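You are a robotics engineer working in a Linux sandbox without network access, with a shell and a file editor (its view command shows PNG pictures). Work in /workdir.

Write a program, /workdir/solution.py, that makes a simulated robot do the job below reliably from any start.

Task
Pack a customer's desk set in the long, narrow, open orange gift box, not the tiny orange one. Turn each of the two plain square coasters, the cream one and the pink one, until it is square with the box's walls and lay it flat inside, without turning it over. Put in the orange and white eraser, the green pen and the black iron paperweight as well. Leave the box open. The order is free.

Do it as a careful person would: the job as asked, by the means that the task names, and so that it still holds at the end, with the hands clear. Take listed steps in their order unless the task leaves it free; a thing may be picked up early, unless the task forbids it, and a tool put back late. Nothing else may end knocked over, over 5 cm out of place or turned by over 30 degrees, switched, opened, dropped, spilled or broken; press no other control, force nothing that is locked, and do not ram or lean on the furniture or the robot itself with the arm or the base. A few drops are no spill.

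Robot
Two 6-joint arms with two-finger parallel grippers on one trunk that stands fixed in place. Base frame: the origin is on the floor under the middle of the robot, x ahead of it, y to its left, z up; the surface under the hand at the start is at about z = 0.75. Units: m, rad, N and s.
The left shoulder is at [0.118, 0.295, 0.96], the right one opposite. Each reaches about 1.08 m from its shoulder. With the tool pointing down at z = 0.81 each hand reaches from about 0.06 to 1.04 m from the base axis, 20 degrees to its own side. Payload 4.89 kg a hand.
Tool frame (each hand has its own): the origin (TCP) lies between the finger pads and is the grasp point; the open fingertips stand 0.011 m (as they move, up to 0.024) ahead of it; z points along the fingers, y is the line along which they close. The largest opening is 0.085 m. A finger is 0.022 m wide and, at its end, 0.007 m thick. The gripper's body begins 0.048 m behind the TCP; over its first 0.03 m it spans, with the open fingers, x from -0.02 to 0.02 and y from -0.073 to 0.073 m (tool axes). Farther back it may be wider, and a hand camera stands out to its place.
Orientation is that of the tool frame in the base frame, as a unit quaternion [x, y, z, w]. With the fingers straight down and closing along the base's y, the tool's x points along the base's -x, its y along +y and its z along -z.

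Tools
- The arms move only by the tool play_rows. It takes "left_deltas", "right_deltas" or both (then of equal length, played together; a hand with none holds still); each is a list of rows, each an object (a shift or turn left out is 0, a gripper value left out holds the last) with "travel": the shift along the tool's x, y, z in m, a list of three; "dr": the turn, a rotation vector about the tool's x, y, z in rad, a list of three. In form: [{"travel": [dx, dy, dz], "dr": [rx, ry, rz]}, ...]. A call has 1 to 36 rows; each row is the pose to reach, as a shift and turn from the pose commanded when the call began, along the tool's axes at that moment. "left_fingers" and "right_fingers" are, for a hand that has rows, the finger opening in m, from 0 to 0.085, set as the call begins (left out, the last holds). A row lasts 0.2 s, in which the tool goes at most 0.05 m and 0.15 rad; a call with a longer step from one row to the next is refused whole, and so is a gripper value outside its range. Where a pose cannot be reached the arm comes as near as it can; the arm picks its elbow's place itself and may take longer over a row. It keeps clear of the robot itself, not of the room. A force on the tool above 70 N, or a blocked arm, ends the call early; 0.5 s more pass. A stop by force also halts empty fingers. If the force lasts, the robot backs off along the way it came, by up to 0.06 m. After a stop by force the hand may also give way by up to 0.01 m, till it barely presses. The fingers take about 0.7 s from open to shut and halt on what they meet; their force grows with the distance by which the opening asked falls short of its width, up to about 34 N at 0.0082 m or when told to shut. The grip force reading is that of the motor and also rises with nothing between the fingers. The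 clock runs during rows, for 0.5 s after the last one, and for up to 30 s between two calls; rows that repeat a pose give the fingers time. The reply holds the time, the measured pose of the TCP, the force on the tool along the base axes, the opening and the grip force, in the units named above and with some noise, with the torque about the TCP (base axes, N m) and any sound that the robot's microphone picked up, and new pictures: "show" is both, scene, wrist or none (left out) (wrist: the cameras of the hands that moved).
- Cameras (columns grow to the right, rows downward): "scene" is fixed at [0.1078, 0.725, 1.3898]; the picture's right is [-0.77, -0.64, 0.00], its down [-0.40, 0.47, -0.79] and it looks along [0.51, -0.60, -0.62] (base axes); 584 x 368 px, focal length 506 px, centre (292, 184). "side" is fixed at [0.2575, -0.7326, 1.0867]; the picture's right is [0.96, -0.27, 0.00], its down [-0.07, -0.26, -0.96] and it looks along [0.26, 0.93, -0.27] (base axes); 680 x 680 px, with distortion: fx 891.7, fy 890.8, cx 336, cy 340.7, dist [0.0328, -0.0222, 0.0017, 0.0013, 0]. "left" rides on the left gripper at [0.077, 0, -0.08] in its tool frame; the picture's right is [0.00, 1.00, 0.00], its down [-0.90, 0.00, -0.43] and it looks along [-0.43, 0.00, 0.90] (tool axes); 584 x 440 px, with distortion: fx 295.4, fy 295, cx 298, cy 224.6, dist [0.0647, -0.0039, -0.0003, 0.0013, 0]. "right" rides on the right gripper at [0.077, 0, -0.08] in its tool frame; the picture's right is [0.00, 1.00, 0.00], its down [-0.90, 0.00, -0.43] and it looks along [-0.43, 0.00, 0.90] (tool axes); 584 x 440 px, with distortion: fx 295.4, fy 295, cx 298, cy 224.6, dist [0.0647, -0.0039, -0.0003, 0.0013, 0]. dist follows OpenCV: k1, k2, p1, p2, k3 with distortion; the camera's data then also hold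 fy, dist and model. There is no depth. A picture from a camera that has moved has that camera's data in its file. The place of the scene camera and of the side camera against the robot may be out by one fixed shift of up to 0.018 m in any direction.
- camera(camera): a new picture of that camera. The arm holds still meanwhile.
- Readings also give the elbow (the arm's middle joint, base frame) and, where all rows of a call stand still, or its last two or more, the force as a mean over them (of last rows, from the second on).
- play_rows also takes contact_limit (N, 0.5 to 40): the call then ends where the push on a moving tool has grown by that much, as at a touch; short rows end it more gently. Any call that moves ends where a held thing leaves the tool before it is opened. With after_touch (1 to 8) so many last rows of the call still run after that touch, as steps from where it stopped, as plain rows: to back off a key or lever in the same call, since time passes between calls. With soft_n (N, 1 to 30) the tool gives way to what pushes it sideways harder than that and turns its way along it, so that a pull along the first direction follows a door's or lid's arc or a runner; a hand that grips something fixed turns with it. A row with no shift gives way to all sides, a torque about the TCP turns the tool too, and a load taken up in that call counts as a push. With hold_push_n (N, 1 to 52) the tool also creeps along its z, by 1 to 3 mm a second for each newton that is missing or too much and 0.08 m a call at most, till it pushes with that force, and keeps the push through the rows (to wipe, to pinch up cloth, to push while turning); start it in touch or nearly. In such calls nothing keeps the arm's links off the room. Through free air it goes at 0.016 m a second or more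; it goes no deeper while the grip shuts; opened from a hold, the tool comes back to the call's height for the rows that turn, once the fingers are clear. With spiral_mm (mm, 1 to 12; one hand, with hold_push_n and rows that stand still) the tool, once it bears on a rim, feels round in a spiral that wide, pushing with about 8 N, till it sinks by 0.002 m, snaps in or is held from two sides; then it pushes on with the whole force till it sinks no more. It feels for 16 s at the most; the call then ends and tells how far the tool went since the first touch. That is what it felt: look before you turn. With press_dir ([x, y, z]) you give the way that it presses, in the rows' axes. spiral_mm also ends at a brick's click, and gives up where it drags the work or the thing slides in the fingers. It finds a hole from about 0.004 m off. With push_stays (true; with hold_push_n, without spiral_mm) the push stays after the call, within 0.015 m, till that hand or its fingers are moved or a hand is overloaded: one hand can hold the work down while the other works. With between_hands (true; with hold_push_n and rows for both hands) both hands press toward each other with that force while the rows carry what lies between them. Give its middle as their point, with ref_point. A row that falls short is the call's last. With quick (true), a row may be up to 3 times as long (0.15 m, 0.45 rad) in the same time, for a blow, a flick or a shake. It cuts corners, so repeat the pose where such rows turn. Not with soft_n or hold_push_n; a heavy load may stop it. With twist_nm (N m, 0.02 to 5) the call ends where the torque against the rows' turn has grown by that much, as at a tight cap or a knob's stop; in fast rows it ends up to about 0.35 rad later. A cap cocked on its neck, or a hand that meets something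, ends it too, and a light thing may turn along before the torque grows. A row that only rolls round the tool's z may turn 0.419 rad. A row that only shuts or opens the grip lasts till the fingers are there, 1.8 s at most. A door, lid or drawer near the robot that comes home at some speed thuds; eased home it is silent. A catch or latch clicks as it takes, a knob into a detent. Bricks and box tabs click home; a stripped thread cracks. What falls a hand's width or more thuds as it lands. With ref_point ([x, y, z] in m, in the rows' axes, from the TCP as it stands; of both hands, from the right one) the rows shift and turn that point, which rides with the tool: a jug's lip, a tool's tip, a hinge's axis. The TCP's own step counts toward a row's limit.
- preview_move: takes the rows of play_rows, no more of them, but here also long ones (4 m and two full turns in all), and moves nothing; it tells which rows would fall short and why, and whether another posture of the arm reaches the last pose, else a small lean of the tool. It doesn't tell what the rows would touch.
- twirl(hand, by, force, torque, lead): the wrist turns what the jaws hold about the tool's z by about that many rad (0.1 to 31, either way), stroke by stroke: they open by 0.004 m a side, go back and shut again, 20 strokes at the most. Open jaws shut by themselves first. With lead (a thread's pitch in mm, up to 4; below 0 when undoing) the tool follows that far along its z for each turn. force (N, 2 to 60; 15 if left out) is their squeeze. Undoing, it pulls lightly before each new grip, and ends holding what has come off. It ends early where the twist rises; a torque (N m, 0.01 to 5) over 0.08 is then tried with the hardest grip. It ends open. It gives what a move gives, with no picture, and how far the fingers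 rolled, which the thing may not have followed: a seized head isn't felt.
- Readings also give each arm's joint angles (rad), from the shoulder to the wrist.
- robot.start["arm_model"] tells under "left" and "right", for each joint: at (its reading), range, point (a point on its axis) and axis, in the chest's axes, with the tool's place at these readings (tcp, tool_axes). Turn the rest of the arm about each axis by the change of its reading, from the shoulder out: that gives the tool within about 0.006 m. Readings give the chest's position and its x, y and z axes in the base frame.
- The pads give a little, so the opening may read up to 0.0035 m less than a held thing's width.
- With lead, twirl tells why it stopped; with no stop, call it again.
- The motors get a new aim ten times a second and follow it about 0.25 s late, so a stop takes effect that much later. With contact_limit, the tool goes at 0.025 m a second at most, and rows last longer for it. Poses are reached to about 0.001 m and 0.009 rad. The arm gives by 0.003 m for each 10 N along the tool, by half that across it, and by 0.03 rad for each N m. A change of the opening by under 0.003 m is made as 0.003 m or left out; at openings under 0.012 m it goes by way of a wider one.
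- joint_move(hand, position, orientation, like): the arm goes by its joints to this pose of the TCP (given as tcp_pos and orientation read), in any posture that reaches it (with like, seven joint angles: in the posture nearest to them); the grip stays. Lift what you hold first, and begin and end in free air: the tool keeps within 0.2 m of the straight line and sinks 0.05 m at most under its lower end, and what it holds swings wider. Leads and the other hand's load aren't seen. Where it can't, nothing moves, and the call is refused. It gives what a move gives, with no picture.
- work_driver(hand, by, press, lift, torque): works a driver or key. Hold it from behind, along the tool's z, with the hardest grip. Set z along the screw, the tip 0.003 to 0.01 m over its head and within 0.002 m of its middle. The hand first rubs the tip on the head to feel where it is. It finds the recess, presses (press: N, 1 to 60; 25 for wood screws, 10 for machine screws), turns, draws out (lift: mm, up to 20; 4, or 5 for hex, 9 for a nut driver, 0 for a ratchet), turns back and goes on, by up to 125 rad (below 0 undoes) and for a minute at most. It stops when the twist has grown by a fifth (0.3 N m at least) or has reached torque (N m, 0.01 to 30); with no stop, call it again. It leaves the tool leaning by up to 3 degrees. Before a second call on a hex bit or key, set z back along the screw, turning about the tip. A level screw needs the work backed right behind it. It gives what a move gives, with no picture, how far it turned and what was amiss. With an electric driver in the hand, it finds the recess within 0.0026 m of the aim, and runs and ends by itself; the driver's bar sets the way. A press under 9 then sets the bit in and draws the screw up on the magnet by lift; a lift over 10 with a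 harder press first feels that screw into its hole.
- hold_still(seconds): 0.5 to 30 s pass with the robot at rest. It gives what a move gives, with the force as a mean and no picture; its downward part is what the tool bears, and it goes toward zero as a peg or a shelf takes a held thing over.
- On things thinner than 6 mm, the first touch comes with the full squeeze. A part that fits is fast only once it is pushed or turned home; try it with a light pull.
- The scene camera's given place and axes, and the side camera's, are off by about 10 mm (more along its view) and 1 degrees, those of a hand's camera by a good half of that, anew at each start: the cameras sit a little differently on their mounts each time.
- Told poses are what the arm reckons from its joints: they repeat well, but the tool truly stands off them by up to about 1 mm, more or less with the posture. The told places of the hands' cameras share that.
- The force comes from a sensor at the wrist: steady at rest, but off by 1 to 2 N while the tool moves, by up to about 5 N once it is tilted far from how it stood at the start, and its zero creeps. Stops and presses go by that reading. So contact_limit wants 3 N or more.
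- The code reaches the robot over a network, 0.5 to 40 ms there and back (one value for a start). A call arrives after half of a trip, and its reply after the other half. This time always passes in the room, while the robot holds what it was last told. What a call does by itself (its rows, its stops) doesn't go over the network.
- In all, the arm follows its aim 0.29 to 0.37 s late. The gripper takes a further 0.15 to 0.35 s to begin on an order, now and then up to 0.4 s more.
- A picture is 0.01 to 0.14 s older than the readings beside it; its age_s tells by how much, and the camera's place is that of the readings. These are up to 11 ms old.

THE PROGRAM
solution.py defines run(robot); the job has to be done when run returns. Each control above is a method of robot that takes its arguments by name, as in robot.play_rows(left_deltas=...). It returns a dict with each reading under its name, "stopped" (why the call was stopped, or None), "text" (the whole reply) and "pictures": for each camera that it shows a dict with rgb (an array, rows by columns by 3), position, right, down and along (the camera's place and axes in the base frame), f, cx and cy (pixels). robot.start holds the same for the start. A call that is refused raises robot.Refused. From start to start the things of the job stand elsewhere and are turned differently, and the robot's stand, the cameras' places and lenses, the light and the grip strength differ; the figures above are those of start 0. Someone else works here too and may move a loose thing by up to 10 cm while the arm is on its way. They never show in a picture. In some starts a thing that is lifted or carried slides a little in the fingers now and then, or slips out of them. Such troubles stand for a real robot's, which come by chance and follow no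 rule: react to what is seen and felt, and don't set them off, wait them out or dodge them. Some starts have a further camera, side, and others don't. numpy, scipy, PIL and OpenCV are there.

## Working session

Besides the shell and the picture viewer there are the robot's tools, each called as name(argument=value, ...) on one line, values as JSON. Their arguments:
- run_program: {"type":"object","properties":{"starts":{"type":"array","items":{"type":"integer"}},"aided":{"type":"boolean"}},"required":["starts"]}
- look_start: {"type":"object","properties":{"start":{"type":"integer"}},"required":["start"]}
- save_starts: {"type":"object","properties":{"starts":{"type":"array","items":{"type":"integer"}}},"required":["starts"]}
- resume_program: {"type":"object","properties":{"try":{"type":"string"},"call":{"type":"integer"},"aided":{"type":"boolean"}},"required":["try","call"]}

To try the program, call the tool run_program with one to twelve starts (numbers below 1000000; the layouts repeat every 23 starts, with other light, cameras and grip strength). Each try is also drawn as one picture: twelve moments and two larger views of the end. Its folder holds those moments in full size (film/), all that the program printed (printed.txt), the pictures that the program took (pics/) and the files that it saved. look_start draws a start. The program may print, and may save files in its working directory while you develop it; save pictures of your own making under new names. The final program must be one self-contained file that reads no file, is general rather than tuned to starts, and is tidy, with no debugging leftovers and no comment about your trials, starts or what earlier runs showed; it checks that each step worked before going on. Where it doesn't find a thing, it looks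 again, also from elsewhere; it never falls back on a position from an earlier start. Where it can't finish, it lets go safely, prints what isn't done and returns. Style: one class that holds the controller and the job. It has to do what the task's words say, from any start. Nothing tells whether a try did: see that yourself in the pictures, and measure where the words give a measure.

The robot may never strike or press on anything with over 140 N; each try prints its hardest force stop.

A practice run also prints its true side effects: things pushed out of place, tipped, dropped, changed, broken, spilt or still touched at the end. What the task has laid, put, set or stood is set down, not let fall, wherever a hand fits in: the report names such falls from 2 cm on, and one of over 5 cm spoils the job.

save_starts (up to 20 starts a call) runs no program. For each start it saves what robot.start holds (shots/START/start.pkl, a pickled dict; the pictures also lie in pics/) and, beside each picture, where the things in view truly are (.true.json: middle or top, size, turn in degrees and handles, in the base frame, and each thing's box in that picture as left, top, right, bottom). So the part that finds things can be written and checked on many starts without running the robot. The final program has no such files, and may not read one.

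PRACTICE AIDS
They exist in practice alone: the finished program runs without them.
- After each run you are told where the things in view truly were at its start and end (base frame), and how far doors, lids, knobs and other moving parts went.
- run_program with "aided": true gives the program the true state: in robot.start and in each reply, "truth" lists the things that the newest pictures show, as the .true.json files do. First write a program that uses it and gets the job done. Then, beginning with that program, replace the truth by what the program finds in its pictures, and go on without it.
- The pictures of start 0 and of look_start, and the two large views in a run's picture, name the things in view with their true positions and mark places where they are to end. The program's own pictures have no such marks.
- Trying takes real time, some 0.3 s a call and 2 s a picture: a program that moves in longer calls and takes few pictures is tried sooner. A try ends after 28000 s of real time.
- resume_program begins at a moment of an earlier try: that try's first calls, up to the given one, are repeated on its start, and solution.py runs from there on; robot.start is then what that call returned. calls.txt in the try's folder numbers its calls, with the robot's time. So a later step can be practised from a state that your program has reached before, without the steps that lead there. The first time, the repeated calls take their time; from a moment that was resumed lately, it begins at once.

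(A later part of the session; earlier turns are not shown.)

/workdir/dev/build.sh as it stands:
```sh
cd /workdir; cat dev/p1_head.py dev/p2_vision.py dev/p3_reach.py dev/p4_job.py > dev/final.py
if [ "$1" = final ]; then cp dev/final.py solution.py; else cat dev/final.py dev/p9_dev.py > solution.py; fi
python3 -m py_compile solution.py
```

```bash
cd /workdir && cat dev/p2_vision.py dev/p3_reach.py
```

```text
# ---------------------------------------------------------------- cameras

def make_view(picture, pose, opening):
    """A hand camera's picture with its colour maps; the camera's place is as told until remount corrects it."""
    smooth = cv2.GaussianBlur(picture["rgb"].astype(np.float32), (0, 0), 0.7)
    log = np.log(smooth + 8)
    lens = np.array([[picture["f"], 0, picture["cx"]], [0, picture.get("fy", picture["f"]), picture["cy"]], [0, 0, 1]])
    told = Rotation.from_matrix(np.column_stack([picture["right"], picture["down"], picture["along"]])).as_matrix()
    view = SimpleNamespace(rgb=picture["rgb"], lens=lens, dist=np.array(picture.get("dist", np.zeros(5)), float),
                           told=(np.array(picture["position"]), told), pose=pose, opening=opening,
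                           red=log[..., 0] - log[..., 1], warm=log[..., 0] - log[..., 2], light=log[..., :2].max(2),
                           glow=(smooth[..., 0] - 1.4 * smooth[..., 1]) / 200)
    return remount(view, np.zeros(6))


def remount(view, mount):
    """Corrects a view by the camera's shift and turn on its mount, and marks what the fingers hide."""
    view.eye = view.told[0] + view.told[1] @ mount[:3]
    view.axes = view.told[1] @ Rotation.from_rotvec(mount[3:]).as_matrix()
    view.clear = np.ones(view.rgb.shape[:2], np.float32)
    half, tip = view.opening / 2, fingertip(view.opening)
    pad = ((-0.014, 0.014), (half - 0.003, half + 0.014), (tip - 0.042, tip + 0.003))
    links = ((-0.023, 0.023), (half - 0.003, half + 0.04), (-0.055, tip - 0.036))
    palm = ((-0.023, 0.023), (0.0, 0.07), (-0.058, -0.036))
    for part, side in itertools.product((pad, links, palm), (1, -1)):
        corners = in_tool(view.pose, np.array(list(itertools.product(*part))) * [1, side, 1])
        cv2.fillConvexPoly(view.clear, cv2.convexHull(project(view, corners).astype(np.int32)), 0)
    return view


def project(view, points):
    seen = (points - view.eye) @ view.axes
    x, y = (seen[..., k] / np.maximum(seen[..., 2], 1e-3) for k in (0, 1))
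    r2 = np.minimum(x * x + y * y, 3.0)
    k1, k2, p1, p2, k3 = view.dist
    gain = 1 + r2 * (k1 + r2 * (k2 + r2 * k3))
    bent = np.stack([x * gain + 2 * p1 * x * y + p2 * (r2 + 2 * x * x),
                     y * gain + 2 * p2 * x * y + p1 * (r2 + 2 * y * y)], -1)
    return bent * view.lens[[0, 1], [0, 1]] + view.lens[:2, 2]


def sample(image, pixels):
    return cv2.remap(image, pixels.astype(np.float32), None, cv2.INTER_LINEAR, borderMode=cv2.BORDER_CONSTANT)


def grid(area, z, cell):
    """Points on a level plane; area is (x from, x to, y from, y to), x grows by column and y by row."""
    x, y = np.meshgrid(np.arange(area[0], area[1], cell), np.arange(area[2], area[3], cell))
    return np.dstack([x, y, np.full_like(x, z)])


def around(place, reach):
    return place[0] - reach, place[0] + reach, place[1] - reach, place[1] + reach


def ramp(value, low, high):
    return np.clip((value - low) / (high - low), 0, 1)


def calibrate(views, area):
    """The shift and turn of a camera on its mount under which the views agree, and how many matches back it."""
    sift = cv2.SIFT_create(contrastThreshold=0.02, enable_precise_upscale=True)
    height, cell, mount = TOP + 0.005, 0.001, np.zeros(6)
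    plane = grid(area, height, cell)

    def features(view):
        pixels = project(remount(view, mount), plane)
        grey = sample(view.rgb, pixels)[..., 1:].mean(2).astype(np.uint8)
        usable = cv2.erode((sample(view.clear, pixels) > 0.99).astype(np.uint8), np.ones((15, 15)))
        keys = {key.pt: key for key in sift.detect(grey, usable) if key.size < 25}
        keys = sorted(keys.values(), key=lambda key: -key.response)[:1200]
        if len(keys) < 10:
            return None
        for key in keys:
            key.angle = 0
        keys, looks = sift.compute(grey, keys)
        points = plane[0, 0] + np.array([[*key.pt, 0] for key in keys]) * cell
        return SimpleNamespace(told=view.told, points=points, looks=looks, rays=(points - view.eye) @ view.axes)

    def matched(a, b, gate):
        unlike = (a.looks ** 2).sum(1)[:, None] + (b.looks ** 2).sum(1) - 2 * a.looks @ b.looks.T
        unlike[np.linalg.norm(a.points[:, None] - b.points, axis=2) > gate] = 600 ** 2
        best, rows = np.argsort(unlike, 1)[:, :2], np.arange(len(unlike))
        first, second = unlike[rows, best[:, 0]], unlike[rows, best[:, 1]]
        good = (first < 0.5 * second) & (first < 250 ** 2) & (unlike.argmin(0)[best[:, 0]] == rows)
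        return (a.told, a.rays[good]), (b.told, b.rays[best[good, 0]])

    def misses(guess, pairs):
        """By how much the two rays of each match pass each other, in half millimetres."""
        turn, result = Rotation.from_rotvec(guess[3:]).as_matrix(), [guess[:3] / 0.01, guess[3:] / 0.02]
        for pair in pairs:
            eyes = [told[0] + told[1] @ guess[:3] for told, _ in pair]
            rays = [rays @ (told[1] @ turn).T for told, rays in pair]
            across = np.cross(*rays)
            result.append(across @ (eyes[0] - eyes[1]) / np.linalg.norm(across, axis=1) / 0.0005)
        return np.concatenate(result)

    for gate in (0.04, 0.012):
        found = [item for item in map(features, views) if item]
        pairs = [matched(a, b, gate) for a, b in itertools.combinations(found, 2)]
        for softness in (6, 1):
            mount = least_squares(misses, mount, loss="cauchy", f_scale=softness, x_scale=0.01, args=(pairs,)).x
    return mount, int((np.abs(misses(mount, pairs)) < 2).sum())


# ---------------------------------------------------------------- finding things

def front_edge(views):
    """The counter's front edge as (x at y = 0, slope), from views taken above the counter; None if not seen."""
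    points = []
    for view in views:
        plane = grid((0.3, view.eye[0] - 0.005, view.eye[1] - 0.25, view.eye[1] + 0.25), TOP, 0.001)[::5]
        if plane.shape[1] < 30:
            continue
        pixels = project(view, plane)
        green = np.log(sample(view.rgb, pixels)[..., 1] + 8.0)
        seen = cv2.erode(sample(view.clear, pixels), np.ones((1, 15))) > 0.99
        rise = cv2.filter2D(green, -1, np.array([[-1, -1, -1, 0, 1, 1, 1]]) / 3) * seen
        for row, column in enumerate(rise.argmax(1)):
            if rise[row, column] > 0.25:
                points.append(plane[row, column, :2])
    if len(points) < 40:
        return None
    x, y = np.array(points).T
    lines = [(x0, slope) for x0 in np.arange(0.3, 0.7, 0.001) for slope in np.arange(-0.15, 0.151, 0.005)]
    x0, slope = max(lines, key=lambda line: (np.abs(x - line[0] - line[1] * y) < 0.002).sum())
    near = np.abs(x - x0 - slope * y) < 0.003
    return np.polyfit(y[near], x[near], 1)[::-1] if near.sum() >= 40 and np.ptp(y[near]) > 0.25 else None


def wood(view, edge):
    """The counter's warmth of colour and its lightness in this view."""
    pixels = project(view, grid((edge + 0.02, edge + 0.4, view.eye[1] - 0.35, view.eye[1] + 0.35), TOP, 0.006))
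    red, warm, light = (sample(image, pixels) for image in (view.red, view.warm, view.light))
    plain = (sample(view.clear, pixels) > 0.99) & (red > -0.02) & (red < 0.5) & (warm > 0.4) & (warm < 1.2)
    return (np.median(warm[plain]), np.median(light[plain])) if plain.sum() > 30 else (0.75, 5.2)


def colour_maps(view, edge):
    """For each pixel, from 0 to 1, how well it fits each colour of the things."""
    warm, light = wood(view, edge)
    blue = view.light - view.warm
    return {"pale": ramp(-view.warm, -warm - 0.5, 0.0) * (warm + 0.5),
            "white": ramp(warm - view.warm, 0.15, 0.3) * ramp(view.light, light - 1.0, light - 0.7),
            "orange": ramp(view.warm - warm, 0.4, 0.75) * ramp(-view.red, -1.1, -0.9),
            "scarlet": ramp(view.red, 0.45, 0.8),
            "green": ramp(-view.red, 0.1, 0.3),
            "dark": ramp(light - view.light, 0.5, 0.9) * ramp(-view.red, -0.6, -0.4),
            "busy": ramp(np.abs(cv2.GaussianBlur(blue, (0, 0), 1) - cv2.GaussianBlur(blue, (0, 0), 2.5)), 0.015, 0.06),
            "light": view.light - light, "clear": view.clear}


def patch(along, across, round_=False):
    """Points that cover a rectangle, or the disc within it, in a thing's own axes."""
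    points = grid((along[0], along[1] + 1e-6, across[0], across[1] + 1e-6), 0.0, 0.001).reshape(-1, 3)
    return points[np.linalg.norm(points, axis=1) <= along[1]] if round_ else points


def frame(length, width, gap, band):
    """The four strips outside a rectangle, or inside it for a gap and band below zero."""
    ends, sides = (sorted([half + gap, half + gap + band]) for half in (length / 2, width / 2))
    end, side = patch(ends, (-0.4 * width, 0.4 * width)), patch((-0.42 * length, 0.42 * length), sides)
    return [end, side, -end, -side]


def coaster_score(mean):
    """A plain square that is paler than what lies round it; one side may touch something as pale."""
    inner, outer, face = frame(0.09, 0.09, -0.002, -0.003), frame(0.09, 0.09, 0.002, 0.003), patch(*[(-0.04, 0.04)] * 2)
    sides = np.sort([ramp(mean("pale", a) - mean("pale", b), 0.02, 0.3) for a, b in zip(inner, outer)], axis=0)
    sides = 0.15 * sides[0] + 0.65 * sides[1] + 0.1 * (sides[2] + sides[3])
    return sides * ramp(-mean("busy", face), -0.25, -0.08) * ramp(mean("clear", face), 0.85, 0.95)


def box_score(mean):
    """A scarlet rim of the box's size with no more scarlet outside."""
    inner, outer = frame(0.202, 0.11, -0.002, -0.006), frame(0.202, 0.11, 0.006, 0.012)
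    return np.mean([mean("scarlet", a) - 0.7 * mean("scarlet", b) for a, b in zip(inner, outer)], axis=0)


def pen_score(mean):
    """A thin green barrel with a black grip in line with it."""
    line, flank = (-0.002, 0.002), patch((-0.06, 0.05), (0.009, 0.013))
    barrel, grip = mean("green", patch((-0.06, 0.02), line)), mean("dark", patch((0.022, 0.053), line))
    flanks = np.vstack([flank, flank * [1, -1, 1]])
    return np.sqrt(np.maximum(barrel * grip, 0)) - mean("green", flanks) - 0.5 * mean("dark", flanks)


def eraser_score(mean):
    """An orange sleeve with a white end."""
    width, beside = (-0.009, 0.009), np.vstack(frame(0.062, 0.022, 0.007, 0.004))
    sleeve, end = mean("orange", patch((-0.028, 0.007), width)), mean("white", patch((0.011, 0.029), width))
    lighter = mean("light", patch((0.011, 0.029), width)) - mean("light", patch((-0.052, -0.034), width))
    return (np.sqrt(np.maximum(sleeve * end, 0)) - 0.6 * mean("orange", beside) - 0.4 * mean("white", beside)
            - 0.1 * ramp(-lighter, -0.1, 0.1))


def paperweight_score(mean):
    """A black disc."""
    ring = patch(*[(-0.041, 0.041)] * 2, round_=True)
    disc, ring = ring[np.linalg.norm(ring, axis=1) < 0.027], ring[np.linalg.norm(ring, axis=1) > 0.034]
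    return mean("dark", disc) - mean("dark", ring) - 2 * (1 - mean("clear", disc))


# For each thing: its score, the height at which to look, its period in yaw, the yaw step and the cell size.
SEARCH = {"coaster": (coaster_score, 0.002, np.pi / 2, rad(5), 0.002),
          "box": (box_score, 0.056, np.pi, rad(6), 0.004),
          "pen": (pen_score, 0.005, 2 * np.pi, rad(4), 0.002),
          "eraser": (eraser_score, 0.009, 2 * np.pi, rad(10), 0.002),
          "paperweight": (paperweight_score, 0.009, 2 * np.pi, 2 * np.pi, 0.002)}


def candidates(view, maps, name, area, base, count):
    """The best places for a thing that stands at the height base, each with its score."""
    score, height, period, step, cell = SEARCH[name]
    plane = grid(area, base + height, cell)
    pixels = project(view, plane)
    clear = sample(view.clear, pixels)
    flat = {key: sample(image, pixels) * clear for key, image in maps.items()}
    yaws = np.arange(0, period - 1e-6, step)

    def mean(key, points, yaw):
        cells = np.rint(put((0, 0, yaw), points)[:, :2] / cell).astype(int)
        reach = np.abs(cells).max()
        kernel = np.zeros((2 * reach + 1,) * 2, np.float32)
        np.add.at(kernel, (cells[:, 1] + reach, cells[:, 0] + reach), 1 / len(cells))
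        return cv2.filter2D(flat[key], -1, kernel, borderType=cv2.BORDER_CONSTANT)

    scores = np.array([score(lambda key, points: mean(key, points, yaw)) for yaw in yaws])
    best, result = scores.max(0), []
    for _ in range(count):
        row, column = np.unravel_index(best.argmax(), best.shape)
        if best[row, column] < 0.4:
            break
        result.append((np.array([*plane[row, column, :2], yaws[scores[:, row, column].argmax()]]), best[row, column]))
        best[np.linalg.norm(plane - plane[row, column], axis=2) < 0.04] = 0
    return result


def fit_outline(view, image, body, place, to_base, reaches, contrast):
    """Moves a convex body until its outline lies where the image drops; gives the place and the share that fits.

    to_base(place, points) takes points of the body to the base frame; reaches are the distances to search by turns.
    """
    place, swell, share = np.array(place, float), 0.0, 0.0
    for reach in reaches:
        corners = (to_base(place, body) - view.eye) @ view.axes
        ring = body[cv2.convexHull((corners[:, :2] / corners[:, 2:]).astype(np.float32), returnPoints=False)[:, 0]]
        points, ahead = [], []
        for a, b in zip(ring, np.roll(ring, -1, axis=0)):
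            count = int(np.linalg.norm(b - a) / 0.003)
            points += [a + (b - a) * (k + 0.5) / count for k in range(count)]
            ahead += [(b - a) / np.linalg.norm(b - a) * 1e-4] * count
        points = np.array(points)
        pixels = project(view, to_base(place, points))
        outward = (project(view, to_base(place, points + ahead)) - pixels) @ [[0, -1], [1, 0]]
        outward /= np.linalg.norm(outward, axis=1, keepdims=True)
        span = max(3.0, reach * view.lens[0, 0] / corners[:, 2].mean())
        offsets = np.arange(-span - 1.5, span + 1.6, 0.25)
        probes = pixels[:, None] + offsets[:, None] * outward[:, None]
        profile = sample(image, probes)
        drop, offsets = profile[:, :-12] - profile[:, 12:], offsets[6:-6]
        peak = (drop * np.exp(-0.5 * (offsets / span) ** 2)).argmax(1)
        strength = drop[np.arange(len(drop)), peak]
        weight = np.maximum(drop - 0.6 * strength[:, None], 0) * (np.abs(offsets - offsets[peak, None]) < 3) + 1e-9
        found = (weight * offsets).sum(1) / weight.sum(1)
        usable = (strength > contrast) & (sample(view.clear, probes).min(1) > 0.99)
        scale = np.array([0.001, 0.001, 0.02])
        slopes = [((project(view, to_base(place + nudge, points)) - pixels) * outward).sum(1) for nudge in np.diag(scale)]
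        slopes, change = np.column_stack([*slopes, np.ones(len(points))]), np.array([0, 0, 0, swell])
        for tolerance in np.geomspace(span, 0.6, 8):
            trust = usable / (1 + ((found - slopes @ change) / tolerance) ** 2) ** 2
            damping = np.diag([0.02, 0.02, 0.02, 0.1 * len(points)])
            change = np.linalg.solve(slopes.T * trust @ slopes + damping, slopes.T * trust @ found)
        place, swell = place + change[:3] * scale, change[3]
        share = np.mean(usable & (np.abs(found - slopes @ change) < 1.3))
    return place, share


def settle(view, maps, name, place, base, reaches=(0.006, 0.004, 0.003)):
    """A thing's exact place by its outline, and the share of the outline that was seen."""
    rim = np.array([0.028 * level(a) + z * UP for a in np.arange(0, 2 * np.pi, np.pi / 10) for z in (0.001, 0.012)])
    barrel = np.array([(x, *0.005 * (level(a)[:2] + [0, 1])) for a in rad(np.arange(0, 360, 30)) for x in (-0.064, 0.053)])
    image, body, contrast = {"coaster": (-view.warm, cuboid(*SIZE["coaster"]), 0.06),
                             "box": (view.glow, cuboid(*SIZE["box"]), 0.08),
                             "pen": (np.maximum(maps["green"], maps["dark"]), barrel, 0.3),
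                             "eraser": (np.maximum(maps["orange"], maps["white"]), cuboid(*SIZE["eraser"]), 0.3),
                             "paperweight": (maps["dark"], rim, 0.3)}[name]
    return fit_outline(view, image, body, place, lambda at, points: put(at, points) + base * UP, reaches, contrast)


def find(view, edge, name, area, base):
    """The things of this name within the area, best first, as (place, quality from 0 to 1)."""
    maps, result = colour_maps(view, edge), []
    for place, score in candidates(view, maps, name, area, base, 4):
        if name == "box":
            place, _ = settle(view, maps, name, place, base, (0.02, 0.01))
        place, share = settle(view, maps, name, place, base)
        if all(apart(place, other) > 0.02 for other, _ in result):
            result.append((place, score * share))
    return sorted(result, key=lambda item: -item[1])


def free_room(view, front, area, name=None, place=None):
    """A function that tells how far points are from whatever lies on the counter, bar the thing named at its place."""
    cell, maps = 0.002, colour_maps(view, front[0])
    plane = grid(area, TOP + 0.003, cell)
    pixels = project(view, plane)
    taken = np.max([sample(maps[key], pixels) for key in ("white", "orange", "scarlet", "green", "dark")], 0) > 0.5
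    taken = (taken | (sample(view.clear, pixels) < 0.99)) & (own(front, plane)[..., 0] > 0.004)
    if name:
        taken &= ~covers(name, place, plane, 0.004)
    taken = cv2.morphologyEx(taken.astype(np.uint8), cv2.MORPH_CLOSE, np.ones((5, 5)))
    taken = cv2.morphologyEx(taken, cv2.MORPH_OPEN, np.ones((3, 3)))
    room = (cv2.distanceTransform(1 - taken, cv2.DIST_L2, 5) - cv2.distanceTransform(taken, cv2.DIST_L2, 5)) * cell
    return lambda points: sample(room, (points[..., :2] - plane[0, 0, :2]) / cell)


# ---------------------------------------------------------------- reach and clearance

def arm_balls(hand, pose):
    """Balls (x, y, z, radius) that cover the arm's links, elbow up; None if it can't take the pose with ease."""
    mirror, base = np.array([1, -SIDE[hand], 1]), np.array([0.06, -0.42, 0.96])
    tool_x, _, tool_z = axes(pose).T * mirror
    wrist = pose[:3] * mirror - 0.242 * tool_z - base
    pan = np.arctan2(wrist[1], wrist[0]) - np.arcsin(min(0.134 / np.hypot(*wrist[:2]), 1))
    out, across = level(pan), level(pan + np.pi / 2)
    if abs(tool_z @ across) > 0.96:
        return None
    link = np.cross(tool_z, across) / np.linalg.norm(np.cross(tool_z, across))
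    knuckle = wrist - 0.1 * link
    ahead, up = knuckle @ out, knuckle[2]
    bend = np.arccos(np.clip((ahead ** 2 + up ** 2 - 0.425 ** 2 - 0.392 ** 2) / (2 * 0.425 * 0.392), -1, 1))
    shoulder = np.arctan2(ahead, up) - np.arctan2(0.392 * np.sin(bend), 0.425 + 0.392 * np.cos(bend))
    nod = wrap(shoulder + bend - np.arctan2(link @ out, link[2]) + np.pi / 2 - 1.8)
    roll = np.arctan2(tool_x @ np.cross(link, tool_z), -tool_x @ link)
    if not (0.4 < bend < 2.75 and abs(nod) < 2.8 and abs(roll) < 2.9):
        return None
    elbow = 0.425 * (np.sin(shoulder) * out + np.cos(shoulder) * UP)
    links = ((elbow, knuckle - 0.127 * across, 9), (knuckle - 0.147 * across, knuckle, 4), (knuckle, wrist, 3),
             (wrist - 0.02 * tool_z, wrist + 0.1 * tool_z, 4))
    centres = (np.vstack([np.linspace(*ends) for ends in links]) + base) * mirror
    return np.column_stack([centres, np.full(len(centres), 0.045)])


def hand_balls(pose, opening):
    """Balls that cover the gripper and its camera."""
    half, tip = opening / 2, fingertip(opening)
    finger = ((0.007, half + 0.004, tip - 0.004, 0.004), (0.007, half + 0.005, tip - 0.012, 0.005),
              (0.007, half + 0.006, tip - 0.021, 0.006), (0.007, half + 0.011, tip - 0.031, 0.007),
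              (0.013, half + 0.0075, tip - 0.0445, 0.007), (0.007, half + 0.018, tip - 0.041, 0.007),
              (0.007, half + 0.0257, tip - 0.051, 0.007), (0.007, half / 2 + 0.042, -0.052, 0.009),
              (0.007, 0.057 + 0.06 * opening, -0.063 - 0.28 * opening, 0.009))
    balls = np.array([(x * a, y * b, z, radius) for x, y, z, radius in finger for a in (1, -1) for b in (1, -1)]
                     + [(0, 0, -0.088, 0.04), (0, 0, -0.125, 0.042), (0.055, 0, -0.1, 0.02)]
                     + [(x, y, z, 0.02) for x, z in ((0.082, -0.092), (-0.042, -0.095), (-0.042, -0.118))
                        for y in (0.012, -0.012)])
    return np.column_stack([in_tool(pose, balls[:, :3]), balls[:, 3]])


def block(place, along, across, height):
    """An upright block, by its ranges in a place's own axes."""
    return place, *np.array([along, across, height]).T


def box_walls(box):
    length, width, height = SIZE["box"][0] / 2, SIZE["box"][1] / 2, (TOP, TOP + SIZE["box"][2])
    return ([block(box, sorted((s * length, s * (length - WALL))), (-width, width), height) for s in (1, -1)]
            + [block(box, (-length, length), sorted((s * width, s * (width - WALL))), height) for s in (1, -1)])


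def thing_blocks(name, place, base):
    length, width, height = SIZE[name]
    if name == "paperweight":
        return [block(place, (-0.01, 0.01), (-0.01, 0.01), (base, base + height))] + [
            block((*place[:2], yaw), (-0.027, 0.027), (-0.011, 0.011), (base, base + 0.016)) for yaw in rad([0, 45, 90, 135])]
    return [block(place, (-length / 2, length / 2), (-width / 2, width / 2), (base, base + height))]


def clearance(balls, blocks):
    least = 1.0
    for place, low, high in blocks:
        points = own(place, balls[:, :3])
        out = np.maximum(low - points, points - high)
        least = min(least, (np.linalg.norm(np.maximum(out, 0), axis=1) + np.minimum(out.max(1), 0) - balls[:, 3]).min())
    return least


# ---------------------------------------------------------------- ways to hold things

def hand_over(place, height, opening, lean):
    """The hand pose over a place at which the lowest corner of the leaning fingers is at this height."""
    return aimed((*place[:2], height + 0.011 * abs(np.sin(lean)) + 0.005 * np.cos(lean)), fingertip(opening) - 0.005, place[2], lean)


def grips(name, place, base):
    """Hand poses that hold a solid thing across its width, or the paperweight by its knob."""
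    width, lowest = GRIP[name]
    offsets = {"pen": (0.0, 0.025, -0.025), "eraser": (0.0, 0.012, -0.012), "paperweight": (0.0,)}[name]
    headings = rad(np.arange(-90, 91, 30)) if name == "paperweight" else wrap(place[2], np.pi) + rad([0, 180, -180])
    leans = rad([0, 10, 20, 30, 35] if name == "paperweight" else [0, 10, -10, 20, -20])
    return [hand_over((*put(place, (offset, 0.0, 0.0))[:2], heading), base + lowest, width, lean)
            for offset, heading, lean in itertools.product(offsets, headings, leans) if abs(heading) < MAX_HEADING]


def backed(pose, distance):
    return aimed(pose[:3], distance, *pose[3:])


def carried(pose, place, goal):
    """The hand pose that takes what it holds from one place to another."""
    return np.array([*put(goal, own(place, pose[:3])), wrap(pose[3] + goal[2] - place[2]), *pose[4:]])


def in_hand(pose, place, points):
    """Points of a coaster that lies at this place between the fingers: x along them, y across."""
    return in_tool(pose, put(place, points)[..., [1, 2, 0]])


def under_coaster(far, yaw, slope, pitch, depth, opening):
    """The hand pose whose lower finger reaches by depth under the near edge of a coaster that rises from far."""
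    near = far + SIZE["coaster"][0] * (np.sin(slope) * UP - np.cos(slope) * level(yaw))
    pose = np.array([*near, yaw - np.pi / 2, 0.0, np.pi / 2 - pitch])
    return shifted(pose, axes(pose) @ [0.0, opening / 2, depth - fingertip(opening)])
```

```bash
cd /workdir && sh dev/build.sh && cat dev/sm.py && ls runs | tail -5
```

```text
import sys,glob,re
for r in sys.argv[1:]:
  for d in sorted(glob.glob(f'/workdir/runs/{r}*')):
    L=open(d+'/log.txt').read().split('\n'); print(d.split('/')[-1],'|',open(d+'/printed.txt').read().strip().replace('\n',' | ')[:600])
    for l in L:
        if l.startswith(('> set_aside','> draw_forward','> search','< box_stays False')) or ('stopped' in l and 'TOUCH' not in l and not l.startswith('!!')) or (('TOUCH' in l) and 'lower<' not in l) or "['" in l: print('   ',l[:330])
011_start37
011_start38
012_start28
013_start28
014_start28
```

run_program(starts=[26,28,35,37], aided=true)

```text
start 26: the program ran to its end; ended at 391 s after 193 calls; force stops 0; side effects: none; picture: runs/015_start26/film.png
truly, at the start (base frame, m): cream pulp coaster middle [0.564, -0.101, 0.751], turned -23.0 degrees; small persimmon gift box top [0.537, -0.334, 0.753], turned -88.0 degrees; pink pulp coaster middle [0.454, 0.066, 0.751], turned -66.0 degrees; pen middle [0.431, 0.304, 0.755], turned 84.0 degrees; eraser middle [0.576, 0.45, 0.756], turned 57.0 degrees; iron paperweight middle [0.782, 0.24, 0.77], turned 18.0 degrees; grass greeting card pack middle [0.585, 0.31, 0.753], turned -91.0 degrees; orange trinket box lid middle [0.708, -0.273, 0.857], turned -88.0 degrees; blossom letter envelope pack middle [0.877, -0.091, 0.967], turned -90.0 degrees; vine greeting card pack middle [0.7, 0.37, 0.753], turned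 -88.0 degrees; fern letter envelope pack middle [0.876, -0.105, 1.162], turned -90.0 degrees; scroll letter envelope pack middle [0.877, 0.378, 0.967], turned -90.0 degrees; orange trinket box middle [0.782, -0.27, 0.841], turned -88.0 degrees; fern letter envelope pack middle [0.879, 0.061, 0.967], turned -90.0 degrees; lozenge letter envelope pack middle [0.879, 0.048, 1.163], turned -90.0 degrees; wave greeting card pack middle [0.482, 0.56, 0.753], turned -90.0 degrees
truly, at the end (base frame, m): cream pulp coaster middle [0.536, -0.286, 0.756], turned 92.0 degrees; small persimmon gift box top [0.537, -0.334, 0.753], turned -88.0 degrees; pink pulp coaster middle [0.535, -0.287, 0.754], turned 2.0 degrees; pen middle [0.536, -0.336, 0.762], turned -56.0 degrees; eraser middle [0.537, -0.285, 0.763], turned -44.0 degrees; iron paperweight middle [0.527, -0.394, 0.773], turned -70.0 degrees; small black vine gift box lid middle [0.508, -0.74, 0.787], turned -92.0 degrees; black trinket box lid middle [0.637, -0.732, 0.861], turned -89.0 degrees; small black vine gift box middle [0.508, -0.74, 0.778], turned -92.0 degrees; wave greeting card pack middle [0.482, 0.56, 0.753], turned -90.0 degrees; fern greeting card pack middle [0.48, 0.8, 0.753], turned -90.0 degrees; blossom greeting card pack middle [0.582, 0.6, 0.753], turned -87.0 degrees; small persimmon gift box lid middle [0.6, -0.53, 0.772], turned 0.0 degrees; large black vine gift box lid middle [0.675, -0.76, 0.795], turned -89.0 degrees; black trinket box middle [0.72, -0.73, 0.845], turned -89.0 degrees; large black vine gift box middle [0.675, -0.76, 0.785], turned -89.0 degrees
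truly, parts that move: twelfth counter door turns from 0 (shut) to 100 (open) degrees: 0 at the start, 0 to 0 on the way, 0 at the end; eleventh counter door turns from 0 (shut) to 100 (open) degrees: 0 at the start, 0 to 0 on the way, 0 at the end
The desk set is packed.

start 28: the program ran to its end; ended at 398 s after 202 calls; force stops 0; side effects: none; picture: runs/015_start28/film.png
truly, at the start (base frame, m): cream pulp coaster middle [0.598, -0.065, 0.751], turned 139.0 degrees; small persimmon gift box top [0.539, -0.252, 0.753], turned -177.0 degrees; pink pulp coaster middle [0.593, 0.067, 0.751], turned -78.0 degrees; pen middle [0.53, 0.22, 0.755], turned 1.0 degrees; eraser middle [0.584, 0.154, 0.756], turned 118.0 degrees; iron paperweight middle [0.794, 0.259, 0.77], turned 57.0 degrees; orange trinket box lid middle [0.758, -0.223, 0.857], turned -88.0 degrees; orange trinket box middle [0.832, -0.22, 0.841], turned -88.0 degrees; large persimmon gift box lid middle [0.79, -0.255, 0.794], turned -89.0 degrees; scroll letter envelope pack middle [0.927, 0.428, 0.967], turned -90.0 degrees; grass greeting card pack middle [0.635, 0.36, 0.753], turned -91.0 degrees; vine greeting card pack middle [0.75, 0.42, 0.753], turned -88.0 degrees; lozenge letter envelope pack middle [0.927, 0.267, 0.967], turned -90.0 degrees; large persimmon gift box middle [0.79, -0.255, 0.784], turned -89.0 degrees; small persimmon gift box middle [0.539, -0.252, 0.778], turned -177.0 degrees; blossom letter envelope pack middle [0.927, -0.041, 0.967], turned -90.0 degrees
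truly, at the end (base frame, m): cream pulp coaster middle [0.587, -0.25, 0.756], turned -177.0 degrees; small persimmon gift box top [0.54, -0.252, 0.753], turned -177.0 degrees; pink pulp coaster middle [0.588, -0.251, 0.754], turned -87.0 degrees; pen middle [0.535, -0.251, 0.761], turned 36.0 degrees; eraser middle [0.587, -0.25, 0.763], turned -132.0 degrees; iron paperweight middle [0.479, -0.242, 0.773], turned 89.0 degrees; small black vine gift box lid middle [0.558, -0.69, 0.787], turned -92.0 degrees; black trinket box lid middle [0.687, -0.682, 0.861], turned -89.0 degrees; small black vine gift box middle [0.558, -0.69, 0.778], turned -92.0 degrees; wave greeting card pack middle [0.532, 0.61, 0.753], turned -90.0 degrees; blossom greeting card pack middle [0.632, 0.65, 0.753], turned -87.0 degrees; fern greeting card pack middle [0.53, 0.85, 0.753], turned -90.0 degrees; small persimmon gift box lid middle [0.65, -0.48, 0.772], turned 0.0 degrees; large black vine gift box lid middle [0.725, -0.71, 0.795], turned -89.0 degrees
truly, parts that move: twelfth counter door turns from 0 (shut) to 100 (open) degrees: 0 at the start, 0 to 0 on the way, 0 at the end; thirteenth counter door turns from 0 (shut) to 100 (open) degrees: 0 at the start, 0 to 0 on the way, 0 at the end; eleventh counter door turns from 0 (shut) to 100 (open) degrees: 0 at the start, 0 to 0 on the way, 0 at the end
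The desk set is packed.

start 35: the program ran to its end; ended at 885 s after 470 calls; force stops 0; side effects: none; picture: runs/015_start35/film.png
truly, at the start (base frame, m): cream pulp coaster middle [0.488, -0.109, 0.751], turned 75.0 degrees; small persimmon gift box top [0.506, -0.312, 0.753], turned 27.0 degrees; pink pulp coaster middle [0.526, 0.108, 0.751], turned -160.0 degrees; pen middle [0.807, 0.273, 0.755], turned -90.0 degrees; eraser middle [0.456, 0.266, 0.756], turned 69.0 degrees; iron paperweight middle [0.558, 0.003, 0.77], turned -130.0 degrees; orange trinket box lid middle [0.708, -0.273, 0.857], turned -88.0 degrees; grass greeting card pack middle [0.585, 0.31, 0.753], turned -91.0 degrees; scroll letter envelope pack middle [0.877, 0.378, 0.967], turned -90.0 degrees; vine greeting card pack middle [0.7, 0.37, 0.753], turned -88.0 degrees; lozenge letter envelope pack middle [0.877, 0.217, 0.967], turned -90.0 degrees; grass letter envelope pack middle [0.877, 0.367, 1.163], turned -90.0 degrees; orange trinket box middle [0.782, -0.27, 0.841], turned -88.0 degrees; blossom letter envelope pack middle [0.877, -0.091, 0.967], turned -90.0 degrees; grass letter envelope pack middle [0.879, 0.538, 0.967], turned -90.0 degrees; large persimmon gift box lid middle [0.74, -0.305, 0.794], turned -89.0 degrees
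truly, at the end (base frame, m): cream pulp coaster middle [0.461, -0.102, 0.751], turned 91.0 degrees; small persimmon gift box top [0.506, -0.312, 0.753], turned 27.0 degrees; pink pulp coaster middle [0.526, 0.108, 0.751], turned -160.0 degrees; pen middle [0.496, -0.313, 0.757], turned -121.0 degrees; eraser middle [0.549, -0.293, 0.759], turned 71.0 degrees; iron paperweight middle [0.448, -0.326, 0.773], turned -75.0 degrees; small black vine gift box lid middle [0.508, -0.74, 0.787], turned -92.0 degrees; black trinket box lid middle [0.637, -0.732, 0.861], turned -89.0 degrees; small black vine gift box middle [0.508, -0.74, 0.778], turned -92.0 degrees; wave greeting card pack middle [0.482, 0.56, 0.753], turned -90.0 degrees; fern greeting card pack middle [0.48, 0.8, 0.753], turned -90.0 degrees; blossom greeting card pack middle [0.582, 0.6, 0.753], turned -87.0 degrees; small persimmon gift box lid middle [0.6, -0.53, 0.772], turned 0.0 degrees; large black vine gift box lid middle [0.675, -0.76, 0.795], turned -89.0 degrees; black trinket box middle [0.72, -0.73, 0.845], turned -89.0 degrees; large black vine gift box middle [0.675, -0.76, 0.785], turned -89.0 degrees
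truly, parts that move: twelfth counter door turns from 0 (shut) to 100 (open) degrees: 0 at the start, 0 to 0 on the way, 0 at the end; thirteenth counter door turns from 0 (shut) to 100 (open) degrees: 0 at the start, 0 to 0 on the way, 0 at the end; eleventh counter door turns from 0 (shut) to 100 (open) degrees: 0 at the start, 0 to 0 on the way, 0 at the end
coaster: the right hand finds no clear way
coaster: the right hand finds no clear way
coaster: the right hand finds no clear way
coaster: the right hand finds no clear way
coaster: the right hand finds no clear way
coaster: the right hand finds no clear way
coaster: the right hand finds no clear way
coaster: the right hand finds no clear way
coaster: the right hand finds no clear way
coaster: the coaster would not come to the edge
Not packed: coaster, coaster

start 37: the program ran to its end; ended at 393 s after 207 calls; force stops 0; side effects: none; picture: runs/015_start37/film.png
truly, at the start (base frame, m): cream pulp coaster middle [0.51, -0.172, 0.751], turned 163.0 degrees; small persimmon gift box top [0.587, -0.358, 0.753], turned 89.0 degrees; pink pulp coaster middle [0.501, -0.008, 0.751], turned 91.0 degrees; pen middle [0.596, 0.099, 0.755], turned 168.0 degrees; eraser middle [0.496, 0.263, 0.756], turned -112.0 degrees; iron paperweight middle [0.837, 0.188, 0.77], turned -16.0 degrees; orange trinket box lid middle [0.758, -0.323, 0.857], turned -88.0 degrees; grass greeting card pack middle [0.635, 0.26, 0.753], turned -91.0 degrees; small persimmon gift box middle [0.587, -0.358, 0.778], turned 89.0 degrees; orange trinket box middle [0.832, -0.32, 0.841], turned -88.0 degrees; large persimmon gift box lid middle [0.79, -0.355, 0.794], turned -89.0 degrees; vine greeting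 card pack middle [0.75, 0.32, 0.753], turned -88.0 degrees; scroll letter envelope pack middle [0.927, 0.328, 0.967], turned -90.0 degrees; lozenge letter envelope pack middle [0.927, 0.167, 0.967], turned -90.0 degrees; large persimmon gift box middle [0.79, -0.355, 0.784], turned -89.0 degrees; blossom letter envelope pack middle [0.927, -0.141, 0.967], turned -90.0 degrees
truly, at the end (base frame, m): cream pulp coaster middle [0.588, -0.311, 0.754], turned -91.0 degrees; small persimmon gift box top [0.587, -0.358, 0.753], turned 89.0 degrees; pink pulp coaster middle [0.589, -0.311, 0.756], turned 179.0 degrees; pen middle [0.587, -0.361, 0.761], turned 121.0 degrees; eraser middle [0.589, -0.31, 0.763], turned 133.0 degrees; iron paperweight middle [0.573, -0.417, 0.773], turned -48.0 degrees; small black vine gift box lid middle [0.558, -0.79, 0.787], turned -92.0 degrees; fern greeting card pack middle [0.53, 0.75, 0.753], turned -90.0 degrees; black trinket box lid middle [0.687, -0.782, 0.861], turned -89.0 degrees; small black vine gift box middle [0.558, -0.79, 0.778], turned -92.0 degrees; wave greeting card pack middle [0.532, 0.51, 0.753], turned -90.0 degrees; small persimmon gift box lid middle [0.65, -0.58, 0.772], turned 0.0 degrees; blossom greeting card pack middle [0.632, 0.55, 0.753], turned -87.0 degrees
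truly, parts that move: twelfth counter door turns from 0 (shut) to 100 (open) degrees: 0 at the start, 0 to 0 on the way, 0 at the end; eleventh counter door turns from 0 (shut) to 100 (open) degrees: 0 at the start, 0 to 0 on the way, 0 at the end
The desk set is packed.
```

```bash
cd /workdir && python3 dev/sm.py 015 | cut -c1-260 | head -70; grep -n -B12 -m1 "no clear way" runs/015_start35/log.txt | cut -c1-420
```

```text
015_start26 | The desk set is packed.
015_start28 | The desk set is packed.
015_start35 | coaster: the right hand finds no clear way | coaster: the right hand finds no clear way | coaster: the right hand finds no clear way | coaster: the right hand finds no clear way | coaster: the right hand finds no clear way | coaster: the right ha
    > draw_forward pen
    > search pen [0.8081 0.275  4.7101]
    > draw_forward pen
    > search pen [0.7836 0.275  4.722 ]
015_start37 | The desk set is packed.
105-  #62 move<picture r 2 t114  [ 0.4669 -0.1061  0.9671] [ -0. -10.  -0.] F [1.1, -0.3, -0.1] w 0.0852 g 0.1  
106-  #63 camera right cream[0.43, -0.108, 0.751] y90 t0
107-   find coaster [ 0.4295 -0.1069 -0.0072] q1.00 err(-0.5 1.1 -0.4) [0.526  0.1089 0.3439] q0.83 err(-0.0 0.9 -0.3)
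108-> scoop [ 0.4295 -0.1069 -0.0072]
109-  #64 move<travel r 20 t119 {'right_fingers': 0.036} [ 0.3649 -0.1067  0.9672] [-90.   0.  45.] F [-2.0, 2.1, -1.9] w 0.0368 g 0.1  
110-  #65 move<travel r 3 t120  [ 0.3648 -0.1066  0.8626] [-91.   0.  45.] F [-3.0, 1.5, -2.4] w 0.0368 g 0.0  
111-  #66 move<scoop r 5 t122  [ 0.3652 -0.1062  0.7633] [-91.   0.  45.] F [-2.2, 1.8, -2.3] w 0.0368 g 0.1  
112-  #67 move<scoop r 6 t124 {'contact_limit': 4} [ 0.3954 -0.1059  0.7633] [-90.  -0.  45.] F [-2.9, 1.9, -2.7] w 0.0368 g 0.0  
113-  #68 move<scoop r 7 t126  [ 0.4102 -0.1075  0.8162] [-91.   0.  45.] F [-2.2, 1.9, -3.3] w 0.0368 g 0.2  
114-  #69 move<fingers r 1 t127 {'right_fingers': 0.0} [ 0.4107 -0.1076  0.8166] [-91.   0.  46.] F [-1.3, 2.3, -0.8] w 0.002 g 36.1  
115-  #70 move<scoop r 4 t129  [ 0.4407 -0.108   0.8356] [-91.   0.  45.] F [-3.0, 1.8, -2.5] w 0.002 g 36.5  
116-> stand_coaster
117:!! stand_coaster RuntimeError('the right hand finds no clear way')
```

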